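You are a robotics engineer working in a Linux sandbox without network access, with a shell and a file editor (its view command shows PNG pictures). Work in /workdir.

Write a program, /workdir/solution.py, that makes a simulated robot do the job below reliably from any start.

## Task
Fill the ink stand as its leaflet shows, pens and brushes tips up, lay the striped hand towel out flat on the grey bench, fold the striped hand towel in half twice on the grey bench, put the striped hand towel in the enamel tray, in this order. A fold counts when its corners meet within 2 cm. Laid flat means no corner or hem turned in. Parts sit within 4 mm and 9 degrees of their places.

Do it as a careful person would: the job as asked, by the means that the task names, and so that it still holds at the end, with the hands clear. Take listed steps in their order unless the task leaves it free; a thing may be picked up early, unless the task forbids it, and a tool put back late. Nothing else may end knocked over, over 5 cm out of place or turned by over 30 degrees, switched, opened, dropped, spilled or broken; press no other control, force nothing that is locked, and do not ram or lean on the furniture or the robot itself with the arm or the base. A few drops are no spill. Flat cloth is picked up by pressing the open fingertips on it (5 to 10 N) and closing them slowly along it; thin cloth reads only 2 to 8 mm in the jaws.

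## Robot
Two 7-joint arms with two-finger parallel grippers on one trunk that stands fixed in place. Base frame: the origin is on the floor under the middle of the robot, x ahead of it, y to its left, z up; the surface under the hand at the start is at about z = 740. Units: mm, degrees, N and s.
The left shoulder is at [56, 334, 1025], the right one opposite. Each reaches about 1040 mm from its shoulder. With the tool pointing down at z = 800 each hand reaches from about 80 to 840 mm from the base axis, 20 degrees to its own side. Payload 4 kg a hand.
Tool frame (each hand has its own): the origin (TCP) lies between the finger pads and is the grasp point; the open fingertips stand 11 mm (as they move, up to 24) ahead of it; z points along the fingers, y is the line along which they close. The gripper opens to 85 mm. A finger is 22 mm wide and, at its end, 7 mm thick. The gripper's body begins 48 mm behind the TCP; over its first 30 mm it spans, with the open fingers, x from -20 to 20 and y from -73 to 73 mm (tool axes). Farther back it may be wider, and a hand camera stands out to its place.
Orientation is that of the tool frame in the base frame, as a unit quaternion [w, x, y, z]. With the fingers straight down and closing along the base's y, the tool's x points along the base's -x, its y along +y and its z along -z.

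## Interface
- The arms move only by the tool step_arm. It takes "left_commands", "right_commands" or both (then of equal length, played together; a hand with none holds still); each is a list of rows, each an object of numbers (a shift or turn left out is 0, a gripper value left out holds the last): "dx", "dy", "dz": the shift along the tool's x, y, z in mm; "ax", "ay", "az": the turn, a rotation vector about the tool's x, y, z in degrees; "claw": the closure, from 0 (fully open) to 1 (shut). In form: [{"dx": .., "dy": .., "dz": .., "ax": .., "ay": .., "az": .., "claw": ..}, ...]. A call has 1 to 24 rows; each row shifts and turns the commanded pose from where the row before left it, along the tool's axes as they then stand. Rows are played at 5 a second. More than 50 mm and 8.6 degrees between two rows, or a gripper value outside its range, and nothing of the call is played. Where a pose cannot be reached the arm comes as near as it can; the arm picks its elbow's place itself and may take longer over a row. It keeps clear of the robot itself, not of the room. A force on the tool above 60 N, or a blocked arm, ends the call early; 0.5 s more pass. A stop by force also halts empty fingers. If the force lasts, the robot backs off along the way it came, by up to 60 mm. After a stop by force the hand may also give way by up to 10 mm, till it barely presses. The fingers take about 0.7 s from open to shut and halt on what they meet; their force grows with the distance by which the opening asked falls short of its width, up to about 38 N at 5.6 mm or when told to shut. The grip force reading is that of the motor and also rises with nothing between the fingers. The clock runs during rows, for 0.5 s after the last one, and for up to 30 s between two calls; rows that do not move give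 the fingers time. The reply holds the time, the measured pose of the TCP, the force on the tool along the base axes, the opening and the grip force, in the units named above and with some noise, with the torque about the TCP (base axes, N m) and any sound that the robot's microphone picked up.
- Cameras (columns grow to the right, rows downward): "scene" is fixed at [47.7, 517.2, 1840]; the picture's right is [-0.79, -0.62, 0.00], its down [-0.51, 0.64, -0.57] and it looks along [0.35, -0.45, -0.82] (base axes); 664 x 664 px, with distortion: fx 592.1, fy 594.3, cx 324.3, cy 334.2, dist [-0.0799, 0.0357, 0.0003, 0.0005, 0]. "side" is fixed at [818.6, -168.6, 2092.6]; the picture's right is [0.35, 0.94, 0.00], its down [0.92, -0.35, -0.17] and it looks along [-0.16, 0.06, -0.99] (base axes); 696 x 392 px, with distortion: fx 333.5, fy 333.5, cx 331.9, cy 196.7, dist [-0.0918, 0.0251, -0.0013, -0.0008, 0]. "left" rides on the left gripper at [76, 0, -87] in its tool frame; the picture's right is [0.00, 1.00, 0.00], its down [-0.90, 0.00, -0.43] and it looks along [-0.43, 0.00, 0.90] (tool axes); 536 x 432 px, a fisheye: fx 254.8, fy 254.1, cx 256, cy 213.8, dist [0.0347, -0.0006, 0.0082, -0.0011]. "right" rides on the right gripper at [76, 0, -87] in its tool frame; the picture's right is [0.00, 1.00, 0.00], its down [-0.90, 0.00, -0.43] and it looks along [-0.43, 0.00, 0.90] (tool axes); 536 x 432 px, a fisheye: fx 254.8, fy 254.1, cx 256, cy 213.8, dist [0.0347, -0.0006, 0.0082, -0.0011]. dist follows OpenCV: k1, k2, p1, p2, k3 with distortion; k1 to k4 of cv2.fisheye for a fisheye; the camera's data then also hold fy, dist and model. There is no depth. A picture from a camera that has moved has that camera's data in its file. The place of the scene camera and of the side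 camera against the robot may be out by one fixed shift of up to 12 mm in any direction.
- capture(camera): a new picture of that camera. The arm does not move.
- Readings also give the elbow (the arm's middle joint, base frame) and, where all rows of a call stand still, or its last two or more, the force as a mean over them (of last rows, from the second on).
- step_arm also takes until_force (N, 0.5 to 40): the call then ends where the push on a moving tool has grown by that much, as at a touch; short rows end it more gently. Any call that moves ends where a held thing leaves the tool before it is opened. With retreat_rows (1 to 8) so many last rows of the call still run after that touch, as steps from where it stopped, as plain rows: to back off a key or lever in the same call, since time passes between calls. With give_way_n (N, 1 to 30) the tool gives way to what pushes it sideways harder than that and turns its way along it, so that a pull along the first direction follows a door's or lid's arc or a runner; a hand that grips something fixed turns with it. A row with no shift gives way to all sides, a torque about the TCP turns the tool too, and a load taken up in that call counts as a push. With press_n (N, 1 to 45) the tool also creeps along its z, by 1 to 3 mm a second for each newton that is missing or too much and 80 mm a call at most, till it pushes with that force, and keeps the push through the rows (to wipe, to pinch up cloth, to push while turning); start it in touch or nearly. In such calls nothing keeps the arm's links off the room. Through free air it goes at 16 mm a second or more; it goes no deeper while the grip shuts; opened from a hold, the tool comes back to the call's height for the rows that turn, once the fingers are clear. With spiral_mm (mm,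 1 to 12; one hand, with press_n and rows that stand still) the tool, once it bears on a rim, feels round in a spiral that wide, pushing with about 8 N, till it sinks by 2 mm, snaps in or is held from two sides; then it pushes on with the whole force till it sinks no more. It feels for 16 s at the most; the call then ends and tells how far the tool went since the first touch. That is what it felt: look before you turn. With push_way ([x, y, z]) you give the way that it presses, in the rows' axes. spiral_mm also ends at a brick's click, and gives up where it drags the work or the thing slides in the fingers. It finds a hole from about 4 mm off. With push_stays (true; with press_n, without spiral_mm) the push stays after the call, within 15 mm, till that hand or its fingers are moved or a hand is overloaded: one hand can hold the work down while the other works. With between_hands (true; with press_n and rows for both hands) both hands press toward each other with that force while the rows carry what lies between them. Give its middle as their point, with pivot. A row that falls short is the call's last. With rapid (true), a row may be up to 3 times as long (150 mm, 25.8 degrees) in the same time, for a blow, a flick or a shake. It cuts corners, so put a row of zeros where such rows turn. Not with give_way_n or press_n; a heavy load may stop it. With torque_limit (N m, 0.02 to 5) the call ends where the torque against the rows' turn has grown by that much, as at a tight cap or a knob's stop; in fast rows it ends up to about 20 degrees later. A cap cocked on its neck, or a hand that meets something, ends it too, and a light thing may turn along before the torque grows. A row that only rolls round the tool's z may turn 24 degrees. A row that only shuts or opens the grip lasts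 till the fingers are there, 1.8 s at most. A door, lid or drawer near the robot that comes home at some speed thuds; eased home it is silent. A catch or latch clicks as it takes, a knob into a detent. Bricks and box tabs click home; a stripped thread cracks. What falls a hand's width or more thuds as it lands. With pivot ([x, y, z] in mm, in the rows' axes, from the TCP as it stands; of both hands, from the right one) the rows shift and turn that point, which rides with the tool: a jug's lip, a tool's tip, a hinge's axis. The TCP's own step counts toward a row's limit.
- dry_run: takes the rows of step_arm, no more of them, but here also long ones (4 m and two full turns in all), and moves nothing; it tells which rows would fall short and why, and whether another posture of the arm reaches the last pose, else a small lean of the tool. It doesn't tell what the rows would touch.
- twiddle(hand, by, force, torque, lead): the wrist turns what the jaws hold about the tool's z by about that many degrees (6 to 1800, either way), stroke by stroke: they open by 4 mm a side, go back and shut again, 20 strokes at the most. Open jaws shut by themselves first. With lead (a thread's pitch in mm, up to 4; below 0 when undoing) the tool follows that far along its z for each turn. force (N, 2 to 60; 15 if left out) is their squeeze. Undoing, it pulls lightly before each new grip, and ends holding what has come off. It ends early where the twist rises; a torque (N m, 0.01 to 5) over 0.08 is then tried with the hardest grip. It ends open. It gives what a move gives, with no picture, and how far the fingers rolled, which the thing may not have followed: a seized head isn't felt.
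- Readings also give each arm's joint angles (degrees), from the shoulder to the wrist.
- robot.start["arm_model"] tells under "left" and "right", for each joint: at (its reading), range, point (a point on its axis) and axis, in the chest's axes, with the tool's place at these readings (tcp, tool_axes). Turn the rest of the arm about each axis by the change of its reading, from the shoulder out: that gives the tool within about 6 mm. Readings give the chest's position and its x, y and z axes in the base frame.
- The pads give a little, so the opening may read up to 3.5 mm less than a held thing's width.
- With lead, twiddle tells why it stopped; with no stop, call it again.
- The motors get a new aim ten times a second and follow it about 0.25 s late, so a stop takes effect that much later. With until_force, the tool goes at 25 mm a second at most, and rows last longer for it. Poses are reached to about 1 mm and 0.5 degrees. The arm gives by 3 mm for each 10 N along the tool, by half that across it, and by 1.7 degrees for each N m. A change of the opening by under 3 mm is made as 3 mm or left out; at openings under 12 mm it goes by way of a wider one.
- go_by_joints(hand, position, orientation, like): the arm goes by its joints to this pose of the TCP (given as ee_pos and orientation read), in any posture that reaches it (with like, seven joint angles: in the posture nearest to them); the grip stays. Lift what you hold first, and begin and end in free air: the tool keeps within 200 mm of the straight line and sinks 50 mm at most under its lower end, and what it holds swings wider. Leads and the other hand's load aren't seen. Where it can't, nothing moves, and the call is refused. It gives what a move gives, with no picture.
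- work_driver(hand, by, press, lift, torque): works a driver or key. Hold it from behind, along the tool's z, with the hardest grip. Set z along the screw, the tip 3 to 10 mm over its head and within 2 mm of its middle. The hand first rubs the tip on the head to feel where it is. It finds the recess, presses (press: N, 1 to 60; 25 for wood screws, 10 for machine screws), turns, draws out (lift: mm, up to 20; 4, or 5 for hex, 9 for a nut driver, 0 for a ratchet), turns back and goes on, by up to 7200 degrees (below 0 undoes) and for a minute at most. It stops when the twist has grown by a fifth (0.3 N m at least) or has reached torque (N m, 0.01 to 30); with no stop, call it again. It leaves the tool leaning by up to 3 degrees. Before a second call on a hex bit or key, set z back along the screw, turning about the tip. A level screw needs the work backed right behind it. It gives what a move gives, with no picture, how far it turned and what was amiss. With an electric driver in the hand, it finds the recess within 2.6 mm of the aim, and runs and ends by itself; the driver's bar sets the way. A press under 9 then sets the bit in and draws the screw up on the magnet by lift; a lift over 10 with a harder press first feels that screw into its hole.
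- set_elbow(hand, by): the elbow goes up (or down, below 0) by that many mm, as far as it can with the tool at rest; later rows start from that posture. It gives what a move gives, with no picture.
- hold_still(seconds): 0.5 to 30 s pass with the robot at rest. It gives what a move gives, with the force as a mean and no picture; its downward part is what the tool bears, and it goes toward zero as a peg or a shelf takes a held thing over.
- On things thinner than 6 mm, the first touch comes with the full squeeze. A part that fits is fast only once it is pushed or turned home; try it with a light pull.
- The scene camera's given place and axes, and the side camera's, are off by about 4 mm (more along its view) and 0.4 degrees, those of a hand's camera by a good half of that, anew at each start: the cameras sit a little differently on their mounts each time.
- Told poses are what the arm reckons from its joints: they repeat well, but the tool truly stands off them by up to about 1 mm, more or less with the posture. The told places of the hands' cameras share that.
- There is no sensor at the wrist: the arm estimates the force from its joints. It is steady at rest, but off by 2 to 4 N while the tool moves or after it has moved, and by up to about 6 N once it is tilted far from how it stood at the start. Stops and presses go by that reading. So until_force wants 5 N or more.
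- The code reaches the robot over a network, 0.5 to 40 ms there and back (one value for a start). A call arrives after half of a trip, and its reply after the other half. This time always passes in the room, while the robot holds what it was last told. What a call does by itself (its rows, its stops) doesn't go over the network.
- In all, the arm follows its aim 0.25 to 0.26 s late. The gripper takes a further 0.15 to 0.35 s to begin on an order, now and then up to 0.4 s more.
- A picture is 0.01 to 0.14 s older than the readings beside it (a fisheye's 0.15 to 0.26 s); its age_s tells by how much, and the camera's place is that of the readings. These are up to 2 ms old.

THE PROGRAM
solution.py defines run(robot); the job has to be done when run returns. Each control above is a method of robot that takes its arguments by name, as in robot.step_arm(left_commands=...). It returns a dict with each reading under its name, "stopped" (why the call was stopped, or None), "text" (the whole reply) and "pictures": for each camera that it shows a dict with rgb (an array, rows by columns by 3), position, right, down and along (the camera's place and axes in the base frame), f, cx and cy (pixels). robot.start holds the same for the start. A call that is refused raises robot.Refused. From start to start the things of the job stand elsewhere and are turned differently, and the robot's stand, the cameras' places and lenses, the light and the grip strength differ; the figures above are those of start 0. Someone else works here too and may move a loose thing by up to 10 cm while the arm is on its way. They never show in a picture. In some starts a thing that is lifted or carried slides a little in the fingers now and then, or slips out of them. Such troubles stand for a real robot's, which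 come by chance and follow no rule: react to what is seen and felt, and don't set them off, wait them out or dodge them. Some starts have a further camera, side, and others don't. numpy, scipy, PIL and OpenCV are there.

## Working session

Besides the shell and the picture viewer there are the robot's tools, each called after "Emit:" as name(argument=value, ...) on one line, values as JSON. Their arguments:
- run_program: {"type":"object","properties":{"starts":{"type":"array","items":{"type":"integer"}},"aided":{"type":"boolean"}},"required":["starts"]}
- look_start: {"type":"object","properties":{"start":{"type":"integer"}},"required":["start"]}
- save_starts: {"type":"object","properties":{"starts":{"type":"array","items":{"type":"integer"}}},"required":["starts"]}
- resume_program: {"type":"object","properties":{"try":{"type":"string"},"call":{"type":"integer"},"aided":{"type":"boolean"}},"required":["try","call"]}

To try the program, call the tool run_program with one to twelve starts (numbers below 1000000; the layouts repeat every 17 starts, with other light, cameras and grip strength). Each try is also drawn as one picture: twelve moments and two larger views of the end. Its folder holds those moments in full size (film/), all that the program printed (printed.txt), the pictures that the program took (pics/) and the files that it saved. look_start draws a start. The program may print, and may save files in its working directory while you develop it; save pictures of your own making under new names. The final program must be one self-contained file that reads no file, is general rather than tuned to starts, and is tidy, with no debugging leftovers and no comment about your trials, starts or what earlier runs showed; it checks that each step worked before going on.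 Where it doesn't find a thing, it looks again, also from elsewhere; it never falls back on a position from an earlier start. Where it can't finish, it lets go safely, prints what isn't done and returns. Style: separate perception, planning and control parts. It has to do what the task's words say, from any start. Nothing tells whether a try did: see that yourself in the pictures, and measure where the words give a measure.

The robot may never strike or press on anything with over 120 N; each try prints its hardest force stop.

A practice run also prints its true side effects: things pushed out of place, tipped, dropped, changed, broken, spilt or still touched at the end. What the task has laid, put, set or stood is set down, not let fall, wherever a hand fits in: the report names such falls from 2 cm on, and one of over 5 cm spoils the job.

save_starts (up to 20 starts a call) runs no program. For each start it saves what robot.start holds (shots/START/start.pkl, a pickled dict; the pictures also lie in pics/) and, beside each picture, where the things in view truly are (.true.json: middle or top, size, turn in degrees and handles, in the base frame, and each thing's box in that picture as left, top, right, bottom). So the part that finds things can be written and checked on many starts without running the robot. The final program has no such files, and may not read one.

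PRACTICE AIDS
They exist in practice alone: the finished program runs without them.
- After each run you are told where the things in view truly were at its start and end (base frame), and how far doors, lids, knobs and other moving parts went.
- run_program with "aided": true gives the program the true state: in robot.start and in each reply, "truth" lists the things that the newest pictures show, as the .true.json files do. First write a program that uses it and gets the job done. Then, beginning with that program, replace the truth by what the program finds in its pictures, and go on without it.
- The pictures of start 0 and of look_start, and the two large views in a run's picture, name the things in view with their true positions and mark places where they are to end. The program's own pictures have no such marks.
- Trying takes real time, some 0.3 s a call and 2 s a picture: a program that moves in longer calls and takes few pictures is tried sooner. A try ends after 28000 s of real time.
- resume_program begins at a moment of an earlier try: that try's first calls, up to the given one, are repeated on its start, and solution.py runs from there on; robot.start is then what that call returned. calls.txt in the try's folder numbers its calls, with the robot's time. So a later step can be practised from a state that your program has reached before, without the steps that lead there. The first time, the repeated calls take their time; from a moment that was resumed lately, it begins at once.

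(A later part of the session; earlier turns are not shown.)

View /workdir/v/a.png

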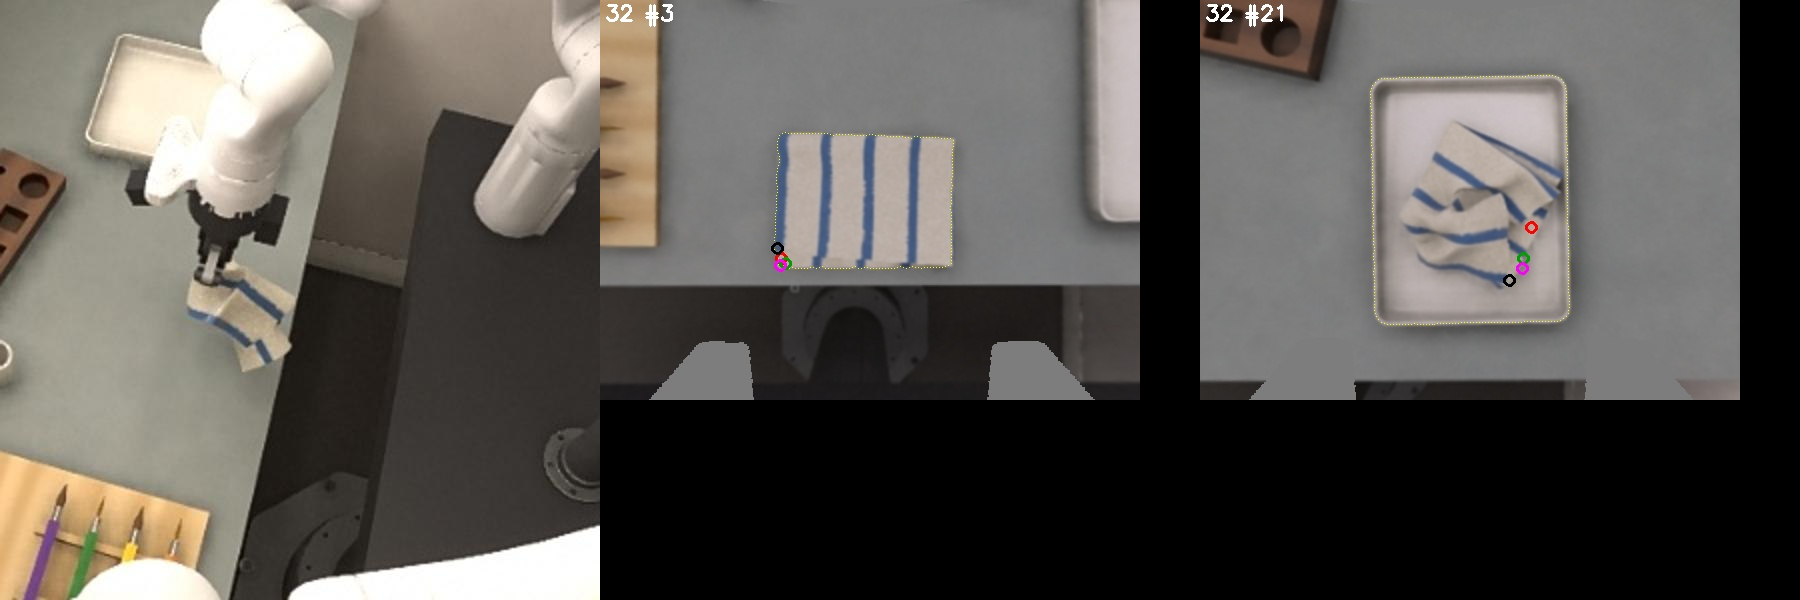

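```bash
cd /workdir && ls && wc -l src/*.py
```

```text
__pycache__
ed.py
k1.py
k2.py
k3.py
k4.py
k5.py
lg.sh
mk.sh
mont.py
pics
runs
shots
solution.py
src
src_034
start0
t1.py
t2.py
t3.py
t4.py
t5.py
t6.py
t7.py
tl.py
v
var.txt
   102 src/a_head.py
   202 src/b1_view.py
   408 src/b2_things.py
   111 src/b3_scene.py
   214 src/b4_towel.py
   120 src/c0_arm.py
   263 src/c1_plan.py
   236 src/c2_towel.py
    20 src/cam.py
   105 src/d_hands.py
    98 src/e1_work.py
   285 src/e2_stand.py
   402 src/e3_towel.py
    15 src/kin.py
    36 src/x1.py
    21 src/x2.py
    29 src/y1.py
     9 src/y2.py
     6 src/y3.py
    14 src/y4.py
    27 src/y5.py
    96 src/z_log.py
  2819 total
```

```bash
cd /workdir && cat src/a_head.py src/c2_towel.py src/e1_work.py
```

```text
"""Fill the ink stand, then flatten the towel, fold it twice and put it in the tray.

The file has four parts: geometry, perception (pictures to poses), planning (poses to
hand poses) and control (the arms, and the steps of the job with their checks).
Units are mm, degrees and N, in the robot's base frame.
"""
from dataclasses import dataclass, field

import cv2
import numpy as np
from scipy import ndimage
from scipy.optimize import least_squares, minimize
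from scipy.spatial.transform import Rotation

# --------------------------------------------------------------------------------------
# Geometry
# --------------------------------------------------------------------------------------

BENCH_Z = 740.0
HANDS = ("left", "right")
SIDE = {"left": 1.0, "right": -1.0}
CAMERA_MOUNT = np.array([76.0, 0.0, -87.0])
FINGER_REACH = 24.0
UP = np.array([0.0, 0.0, 1.0])


def unit(vector):
    vector = np.asarray(vector, float)
    return vector / (np.linalg.norm(vector) + 1e-12)


def heading(vector):
    return float(np.degrees(np.arctan2(vector[1], vector[0])))


def angle_between(a, b):
    return float(np.degrees(np.arccos(np.clip(unit(a) @ unit(b), -1.0, 1.0))))


def way(angle):
    """The level unit vector with this heading."""
    return np.array([np.cos(np.radians(angle)), np.sin(np.radians(angle))])


def wrap(angle, period=360.0, middle=0.0):
    return (angle - middle + period / 2) % period - period / 2 + middle


def turn(vector):
    """The matrix of a rotation vector given in degrees."""
    return Rotation.from_rotvec(vector, degrees=True).as_matrix()


def turn_z(angle):
    return turn([0.0, 0.0, angle])


def at(xy, z):
    return np.array([xy[0], xy[1], z], float)


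def distance(a, b):
    """Level distance between two points."""
    return float(np.hypot(a[0] - b[0], a[1] - b[1]))


def tool_axes(facing, lean=(0.0, 0.0)):
    """Tool axes with the camera at heading `facing` and the wrist leaning towards `lean`."""
    return turn([-lean[1], lean[0], 0.0]) @ turn_z(facing) @ np.diag([1.0, -1.0, -1.0])


def facing_and_lean(hand, axes):
    """The inverse of tool_axes, with the facing inside the range of that hand's wrist."""
    back = -axes[:, 2]
    lean = unit(back[:2]) * np.degrees(np.arccos(np.clip(back[2], -1.0, 1.0)))
    facing = heading(turn([lean[1], -lean[0], 0.0]) @ axes[:, 0])
    return np.array([wrap(facing, middle=-45.0 * SIDE[hand]), *lean])


@dataclass
class Pose:
    """A frame: of a tool, or of a thing."""
    point: np.ndarray
    axes: np.ndarray

    def place(self, local):
        return np.asarray(local, float) @ self.axes.T + self.point

    def local(self, points):
        return (np.asarray(points, float) - self.point) @ self.axes

    def shifted(self, shift):
        return Pose(self.point + np.asarray(shift, float), self.axes)

    def at_height(self, z):
        return Pose(at(self.point, z), self.axes)

    @property
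    def yaw(self):
        return heading(self.axes[:, 0])



# --------------------------------------------------------------------------------------
# Planning: the towel
# --------------------------------------------------------------------------------------

HEM_OPENING, HEM_DEPTH, HEM_OFFSET = 44.0, 27.0, 13.0
GENTLE_GRIP = 3.3
LONG_SPAN = TOWEL_LENGTH - 2 * HEM_OFFSET
PAST_EDGE, EDGE_CLEARANCE, EDGE_LEAN = 20.0, 45.0, 32.0
LIP, SCOOP_LEAN, SCOOP_DEPTH = 10.0, 35.0, 18.0


def tip_pose(point, facing, lean=(0.0, 0.0)):
    """The tool pose that has the closed fingertips at a point."""
    axes = tool_axes(facing, lean)
    return Pose(np.asarray(point, float) - axes[:, 2] * FINGER_REACH, axes)


def tip_of(pose):
    return pose.place(UP * FINGER_REACH)


def flat_place(relief, scene):
    """The frame of the open towel on the bench, x along its stripes, with the most room for it and the fingers."""
    shares = np.linspace(-0.5, 0.5, 15)
    sides = [(grid([-0.5], shares), 9.0), (grid([0.5], shares), 30.0), (grid(shares, [-0.5, 0.5]), 14.0)]
    rim = np.vstack([points for points, _ in sides]) * [TOWEL_WIDTH, TOWEL_LENGTH]
    wanted = np.concatenate([np.full(len(points), room) for points, room in sides])
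    middles = grid(scene.front + TOWEL_WIDTH / 2 + np.arange(4.0, 90.0, 3.0), scene.stand.point[1] + np.arange(-150.0, 200.0, 4.0))
    best = None
    for yaw in np.arange(-16.0, 16.1, 2.0):
        spare = relief.plan.values(relief.room, middles[:, None] + rim @ turn_z(yaw)[:2, :2].T) - wanted
        scores = -np.log(np.exp(-spare / 6.0).sum(1)) * 6.0 - 0.15 * abs(yaw)
        if best is None or scores.max() > best[0]:
            best = scores.max(), level_frame(middles[scores.argmax()], BENCH_Z, yaw)
    return best[1]


@dataclass
class Hold:
    """A pinch on the towel: where the tool presses, and how it shifts while the jaws close."""
    hand: str
    tool: Pose
    opening: float
    shift: np.ndarray
    camera_inward: bool = True
    corner: Corner = None
    tilt: float = 0.0

    def pose(self, frame, x, y, height, lean=(0.0, 0.0)):
        """The tool over a point of a frame with its jaws closing along x; y, also of the lean, is towards the hand's own side."""
        side = SIDE[self.hand]
        axes = frame.axes @ turn([0.0, lean[0], 0.0]) @ tool_axes(-90.0 * side * (1.0 if self.camera_inward else -1.0), (0.0, side * (lean[1] + self.tilt)))
        return Pose(frame.place([x, y * side, height]) - axes[:, 2] * FINGER_REACH, axes)

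    def near_pose(self, frame, x, y, height, lean=0.0):
        """Close to the robot the wrist has to lean ahead: as little as will do."""
        poses = [self.pose(frame, x, y, height, (more, 0.0)) for more in np.arange(lean, max(lean, 44.0) + 1.0, 2.0)]
        return next((pose for pose in poses if reachable(self.hand, pose.shifted([-6.0, 0.0, 0.0]), 180.0)), poses[-1])


def pinch_pose(hand, point, facing, opening, relief, scene):
    """A tool with both open fingertips just over the ground, leaning only about the line of its jaws; None if there is none."""
    floor = scene.floor_under(point)
    for tilt in (0.0, 7.0, -7.0, 14.0, -14.0, 21.0, -21.0):
        tool = tip_pose(at(point - way(facing) * 0.3 * tilt, floor + 5.0 + 0.2 * abs(tilt)), facing, way(facing) * tilt)
        fingers = tool.place(box_points((-4, -opening / 2 - 5, FINGER_REACH), (4, opening / 2 + 5, FINGER_REACH)))
        if reachable(hand, tool, 130.0) and fingers[:, 0].min() > scene.front and relief.clearance(tool, hand_points(opening + 2.0)) > 2.0:
            return tool
    return None


def corner_holds(hand, corner, relief, scene):
    """At a corner, closing across its long hem. Where little of it lies free, the outer finger sweeps it up from the bench."""
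    depth, shift = (HEM_DEPTH, 0.0) if corner.free > 46.0 else (HEM_DEPTH - 13.0, HEM_OPENING / 2)
    point, holds = corner.inside(HEM_OFFSET, depth), []
    for inward in (True, False):
        tool = pinch_pose(hand, point, heading(corner.long * (1.0 if inward else -1.0)), HEM_OPENING, relief, scene)
        if tool is not None:
            holds.append(Hold(hand, tool, HEM_OPENING, corner.short * shift, inward, corner))
    return holds


def plain_holds(hand, point, relief, scene):
    """From above on whatever lies there, with the jaws turned any way."""
    pointing = heading(at(point, 0.0) - shoulder(hand))
    tools = [pinch_pose(hand, point, pointing + turned, HEM_OPENING, relief, scene) for turned in (0.0, 45.0, -45.0, 90.0, -90.0)]
    return [Hold(hand, tool, HEM_OPENING, np.zeros(2)) for tool in tools if tool is not None][:1]


def sliding_poses(hand, start, goal, facing, relief):
    """Closed fingertips over two points of the bench, turned alike and as near to `facing` as may be; None if there are none."""
    for lean in (0.0, 10.0, 20.0):
        for turned in (0.0, 45.0, -45.0, 90.0, -90.0, 135.0, -135.0, 180.0):
            poses = [tip_pose(at(point, BENCH_Z + 6.0), facing + turned, (lean, 0.0)) for point in (start, goal)]
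            if all(reachable(hand, pose, 130.0) and relief.clearance(pose, hand_points(0.0)) > 2.0 for pose in poses):
                return poses
    return None


def sweeping_poses(hand, corner, facing, relief):
    """From the towel out over a corner, as far as there is room."""
    choices = (sliding_poses(hand, corner.inside(55.0, 55.0), corner.inside(end, end), facing, relief) for end in (-4.0, 4.0, 12.0))
    return next((poses for poses in choices if poses is not None), None)


def hands_apart(first, second):
    """The least distance between two hands at these tool poses."""
    points = hand_points(HEM_OPENING)
    return float(np.linalg.norm(first.place(points)[:, None] - second.place(points), axis=-1).min())


def raise_route(hold, place, tool):
    """Up from where the tool is, till the towel hangs free from one hand."""
    start = place.local(tip_of(tool))
    return [hold.pose(place, 0.4 * start[0], 0.5 * start[1] * SIDE[hold.hand], 230.0, (0.0, 10.0)),
            hold.pose(place, -5.0, -190.0, 465.0, (0.0, 30.0))]


def draw_route(hold, place):
    """Down towards the hand's own side, so that the towel trails out on the bench."""
    return [hold.pose(place, -5.0, -170.0, 400.0, (0.0, 30.0)), hold.pose(place, 10.0, 255.0, 62.0, (0.0, 10.0))]


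def hang_pose(hold, place, span):
    return hold.pose(place, -20.0, span / 2, 285.0, (12.0, 0.0))


def diagonal_route(hold, place, span, away):
    """Lay what hangs between the hands on the bench, going away from the robot or towards it."""
    if not away:
        return [hold.pose(place, TOWEL_WIDTH / 2, span / 2, 235.0, (5.0, 0.0)), hold.near_pose(place, -100.0, span / 2, 36.0)]
    return [hold.pose(place, -TOWEL_WIDTH / 2 - 35.0, span / 2, 255.0, (22.0, 0.0)),
            hold.pose(place, -TOWEL_WIDTH / 2 - 25.0, span / 2, 212.0, (22.0, 0.0)),
            hold.pose(place, 50.0, span / 2, 58.0, (8.0, 0.0)),
            hold.pose(place, 95.0, span / 2, 36.0, (5.0, 0.0))]


def edge_route(hold, edge, span):
    """From the far side, past a place to look from, to just beyond the bench's front edge."""
    top, end = hold.pose(edge, TOWEL_WIDTH + 22.0, span / 2, 255.0, (5.0, 0.0)), hold.near_pose(edge, -PAST_EDGE, span / 2, 14.0)
    return [top, line_of(hold.hand, top, end, 3)[1], end]


@dataclass
class Drape:
    """How to lift the towel by a crease and lay it down again, drawn out along the x of `end`.

    `start` and `end` are frames with their origin between the hands, which are `span` apart along y; `length` hangs
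    below them. The lower hem is sunk by `sink` beyond an `edge` and drawn over it, so that it cannot tuck under.
    With `lip`, the crease is bent up before it is let go, and keeps enough of that for a finger to get under it.
    """
    start: Pose
    end: Pose
    span: float
    length: float
    lean: float
    edge: Pose
    sink: float
    lip: bool = False

    OPENING = 22.0

    def low(self, hold):
        """The height of the fingertips' middle when the lower one is just over the ground."""
        return 4.0 + (self.OPENING / 2 + 7.0) * np.sin(np.radians(self.lean)) + 0.1 * abs(hold.tilt)

    def lift_route(self, hold):
        """Up till the towel hangs free, and round to beyond the edge."""
        shift, swing = self.edge.place([-EDGE_CLEARANCE, 0.0, 0.0]) - self.start.point, wrap(self.edge.yaw - self.start.yaw)
        return [hold.pose(level_frame(self.start.point + shift * share, self.edge.point[2], self.start.yaw + swing * share),
                          0.0, self.span / 2, self.length + 42.0, (EDGE_LEAN * share, 0.0)) for share in np.linspace(0.0, 1.0, 5)]

    def lay_route(self, hold):
        half, low, radius = self.span / 2, self.low(hold), self.length - self.sink
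        arc = [(-EDGE_CLEARANCE, radius), (0.0, radius), *(way(angle) * radius for angle in (60.0, 35.0))]
        ending = [(-20.0, low + 14.0, self.lean), (0.0, low, self.lean), *[(-7.0 + 0.17 * LIP, 14.0, LIP)] * self.lip]
        return [*(hold.pose(self.edge, x, half, height, (EDGE_LEAN, 0.0)) for x, height in arc),
                *(hold.pose(self.end, x, half, height, (lean, 0.0)) for x, height, lean in ending)]

    def route(self, hold):
        return self.lift_route(hold) + self.lay_route(hold)

    def retreat(self, hold):
        """Off the cloth along the fingers without lifting it, then up."""
        lean = LIP if self.lip else self.lean
        ahead, up = np.sin(np.radians(lean)) * 36.0, np.cos(np.radians(lean)) * 24.0
        return [hold.pose(self.end, ahead, self.span / 2, self.low(hold) + up, (0.8 * lean, 0.0)),
                hold.pose(self.end, 1.2 * ahead, self.span / 2, self.low(hold) + 75.0, (0.5 * lean, 0.0))]

    def spare(self, holds, relief):
        """The room that the hands have at the end, in mm; far below 0 if it is out of reach."""
        body = hand_points(self.OPENING)
        body = body[body[:, 2] < 0.0]
        return min(relief.clearance(pose, body) if reachable(hold.hand, pose, 135.0) else -500.0
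                   for hold in holds for pose in self.lay_route(hold)[4:] + self.retreat(hold))


def best_drape(plans, holds, relief):
    """The first of these plans that leaves the hands room, or else the least cramped."""
    return max(plans, key=lambda plan: min(6.0, plan.spare(holds, relief)))


def crease_holds(crease, span, opening, relief):
    """Both hands on a crease that is to be, the left at its near end, with their wrists tilted clear of each other and of things."""
    body = hand_points(opening)
    body = body[body[:, 2] < 0.0]

    def hold_at(hand, tilt):
        hold = Hold(hand, None, opening, np.zeros(2), hand == "left", None, tilt)
        hold.tool = hold.pose(crease, 0.0, span / 2, 5.0 + 0.1 * abs(tilt))
        return hold

    def merit(holds):
        room = min(relief.clearance(hold.tool, body) if reachable(hold.hand, hold.tool) else -500.0 for hold in holds)
        return min(room, hands_apart(*(hold.tool for hold in holds)) - 18.0, 8.0) - 0.05 * sum(abs(hold.tilt) for hold in holds)

    return max(([hold_at("left", left), hold_at("right", right)] for left in (0.0, 7.0, 14.0, 21.0) for right in (0.0, 7.0, -7.0, -14.0)), key=merit)


def scoop_route(hold, crease):
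    """Along the bench towards the raised crease, till the lower finger is under it; last, where the jaws have shut on it."""
    lean = np.radians(SCOOP_LEAN)

    def lower_tip(x, z, opening):
        return hold.pose(crease, x, 0.0, z + 7.0 * np.sin(lean), (SCOOP_LEAN, 0.0)).shifted(crease.axes @ [-np.cos(lean), 0.0, np.sin(lean)] * opening / 2)

    return [lower_tip(x, z, hold.opening) for x, z in ((30.0, 50.0), (16.0, 1.0), (-SCOOP_DEPTH, 1.0))] + [lower_tip(-SCOOP_DEPTH, 1.0, 4.0)]


def tray_drape(crease, tray, lean):
    """From the bench over the tray's far rim and back across the tray, the crease ending on the side it came from."""
    across = level_frame(tray.point, TRAY_FLOOR, wrap(tray.yaw, 180.0) + 90.0)
    rim = level_frame(across.place([-TRAY_SIZE[1] / 2, 0.0, 0.0]), TRAY_TOP, across.yaw)
    return Drape(level_frame(crease.point, BENCH_Z, crease.yaw + 180.0), level_frame(across.place([TOWEL_WIDTH / 4 - 6.0, 0.0, 0.0]), TRAY_FLOOR, across.yaw),
                 0.0, TOWEL_WIDTH / 2 - 14.0, lean, rim, 12.0)
class Unfinished(Exception):
    """A step of the job could not be done."""


class Worker:
    """Looking and moving about over the bench, for all steps of the job."""

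    PARKED = {"left": Pose(np.array([380.0, 490.0, 1080.0]), tool_axes(-20.0)),
              "right": Pose(np.array([420.0, -390.0, 1080.0]), tool_axes(15.0))}

    def __init__(self, robot):
        self.hands = Hands(robot)
        self.mount_error = {hand: np.zeros(6) for hand in HANDS}
        self.bench_tone = {hand: None for hand in HANDS}
        self.scene = None

    def look(self, hand):
        """A picture is a little older than its readings, so the arm first comes to rest."""
        hands = self.hands
        hands.rest()
        view = View(hands.picture(hand), hands.pose(hand), hands.opening(hand), self.mount_error[hand], self.bench_tone[hand])
        if self.bench_tone[hand] is None:
            self.bench_tone[hand] = view.bench_tone
        return view

    def reach(self, hand, goal, relief, load=None, opening=None, then=()):
        """Go up as far as the things on the way ask for, across, and down; tell whether the hand arrived.

        Where that, or the poses to come in `then`, would strain the arm, it crosses by its joints into a better posture.
        """
        hands, arm, start = self.hands, self.hands.arms[hand], self.hands.aim[hand]
        points = hand_points(85.0) if load is None else np.vstack([hand_points(40.0), load])
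        level = crossing_level(hand, start, goal, relief, points)
        waypoints = [pose.at_height(level) for pose in (start, goal) if pose.point[2] < level] + [goal]
        strain = arm.strain(hands.joints(hand), path_through(hand, [start, *waypoints, *then]), relief.wall)
        route = swing_route(hand, arm, hands.joints(hand), start, [goal, *then], level, relief, points) if strain > 0.0 else None
        if strain > 0: note("strain", hand, strain, route and route[3], route and route[2])
        if route is not None and route[3] < strain - 2.0:
            leaving, arrival, joints, _ = route
            if leaving.point[2] > start.point[2] + 1.0:
                hands.move(hand, leaving)
            hands.swing(hand, arrival, joints)
            if distance(hands.aim[hand].point, goal.point) < 10.0 and angle_between(hands.aim[hand].axes[:, 2], goal.axes[:, 2]) < 5.0:
                waypoints = [goal]
            else:
                waypoints = [hands.aim[hand].at_height(max(level, hands.aim[hand].point[2])), goal.at_height(max(level, goal.point[2])), goal]
        if len(waypoints) > 1 and strain > 0.0 and hands.move(hand, *waypoints[:-1], opening=opening):
            return False
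        return hands.move(hand, *waypoints[-1 if strain > 0.0 else 0:], opening=opening) is None

    def make_way_for(self, hand, relief):
        other = "left" if hand == "right" else "right"
        if np.linalg.norm(self.hands.aim[other].point - self.PARKED[other].point) > 20.0:
            self.reach(other, self.PARKED[other], relief)

    def travel(self, hand, goal, relief, load=None, opening=None, then=()):
        """Move one hand with the other out of its way."""
        self.make_way_for(hand, relief)
        return self.reach(hand, goal, relief, load, opening, then)

    def look_down(self, hand, point, height, relief, **options):
        pose = viewpoint(hand, relief, point, height, **options)
        if pose is None:
            return None
        load = options.get("load")
        self.travel(hand, pose, relief, load, opening=85.0 if load is None else None)
        return self.look(hand)

    def survey(self, aside=0.0):
        """Look over the whole bench from three places; `aside` shifts them for another try."""
        relief = Relief(self.scene)
        left, right, middle = (camera_above(hand, (x + 0.4 * aside, y + aside), 440.0, 0.0, 15.0)
                               for hand, x, y in (("left", 480.0, 280.0), ("right", 480.0, -350.0), ("right", 490.0, -70.0)))
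        self.reach("right", right, relief, opening=85.0)
        self.reach("left", left, relief, opening=85.0)
        views = [self.look("left"), self.look("right")]
        self.travel("right", middle, relief)
        views.append(self.look("right"))
        self.scene = read_scene(views, self.scene)

    def pinch(self, tools, opening, inward=None):
        """Press the open fingertips on the cloth and close them slowly; tell whether every hand has hold of it.

        `inward` gives for each hand a level shift, made while the jaws close.
        """
        hands, rows = self.hands, int(opening / 6.0) + 1
        hands.follow({hand: [tool] for hand, tool in tools.items()}, until_force=10.0)
        hands.stay(tools, 5, press_n=9.0)
        shares = np.arange(1, rows + 1) / rows
        paths = {hand: [hands.aim[hand].shifted(at(inward[hand], 0.0) * share if inward else 0.0) for share in shares] for hand in tools}
        hands.play(paths, opening * (1.0 - shares), press_n=9.0)
        if max(hands.opening(hand) for hand in tools) > 4.5:
            hands.stay(tools, 4, opening=0.0, press_n=3.0)
        hands.follow({hand: [hands.aim[hand].shifted(UP * 12.0)] for hand in tools})
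        hands.forget_press(tools)
        return all(0.5 < hands.opening(hand) < 18.0 for hand in tools)
```

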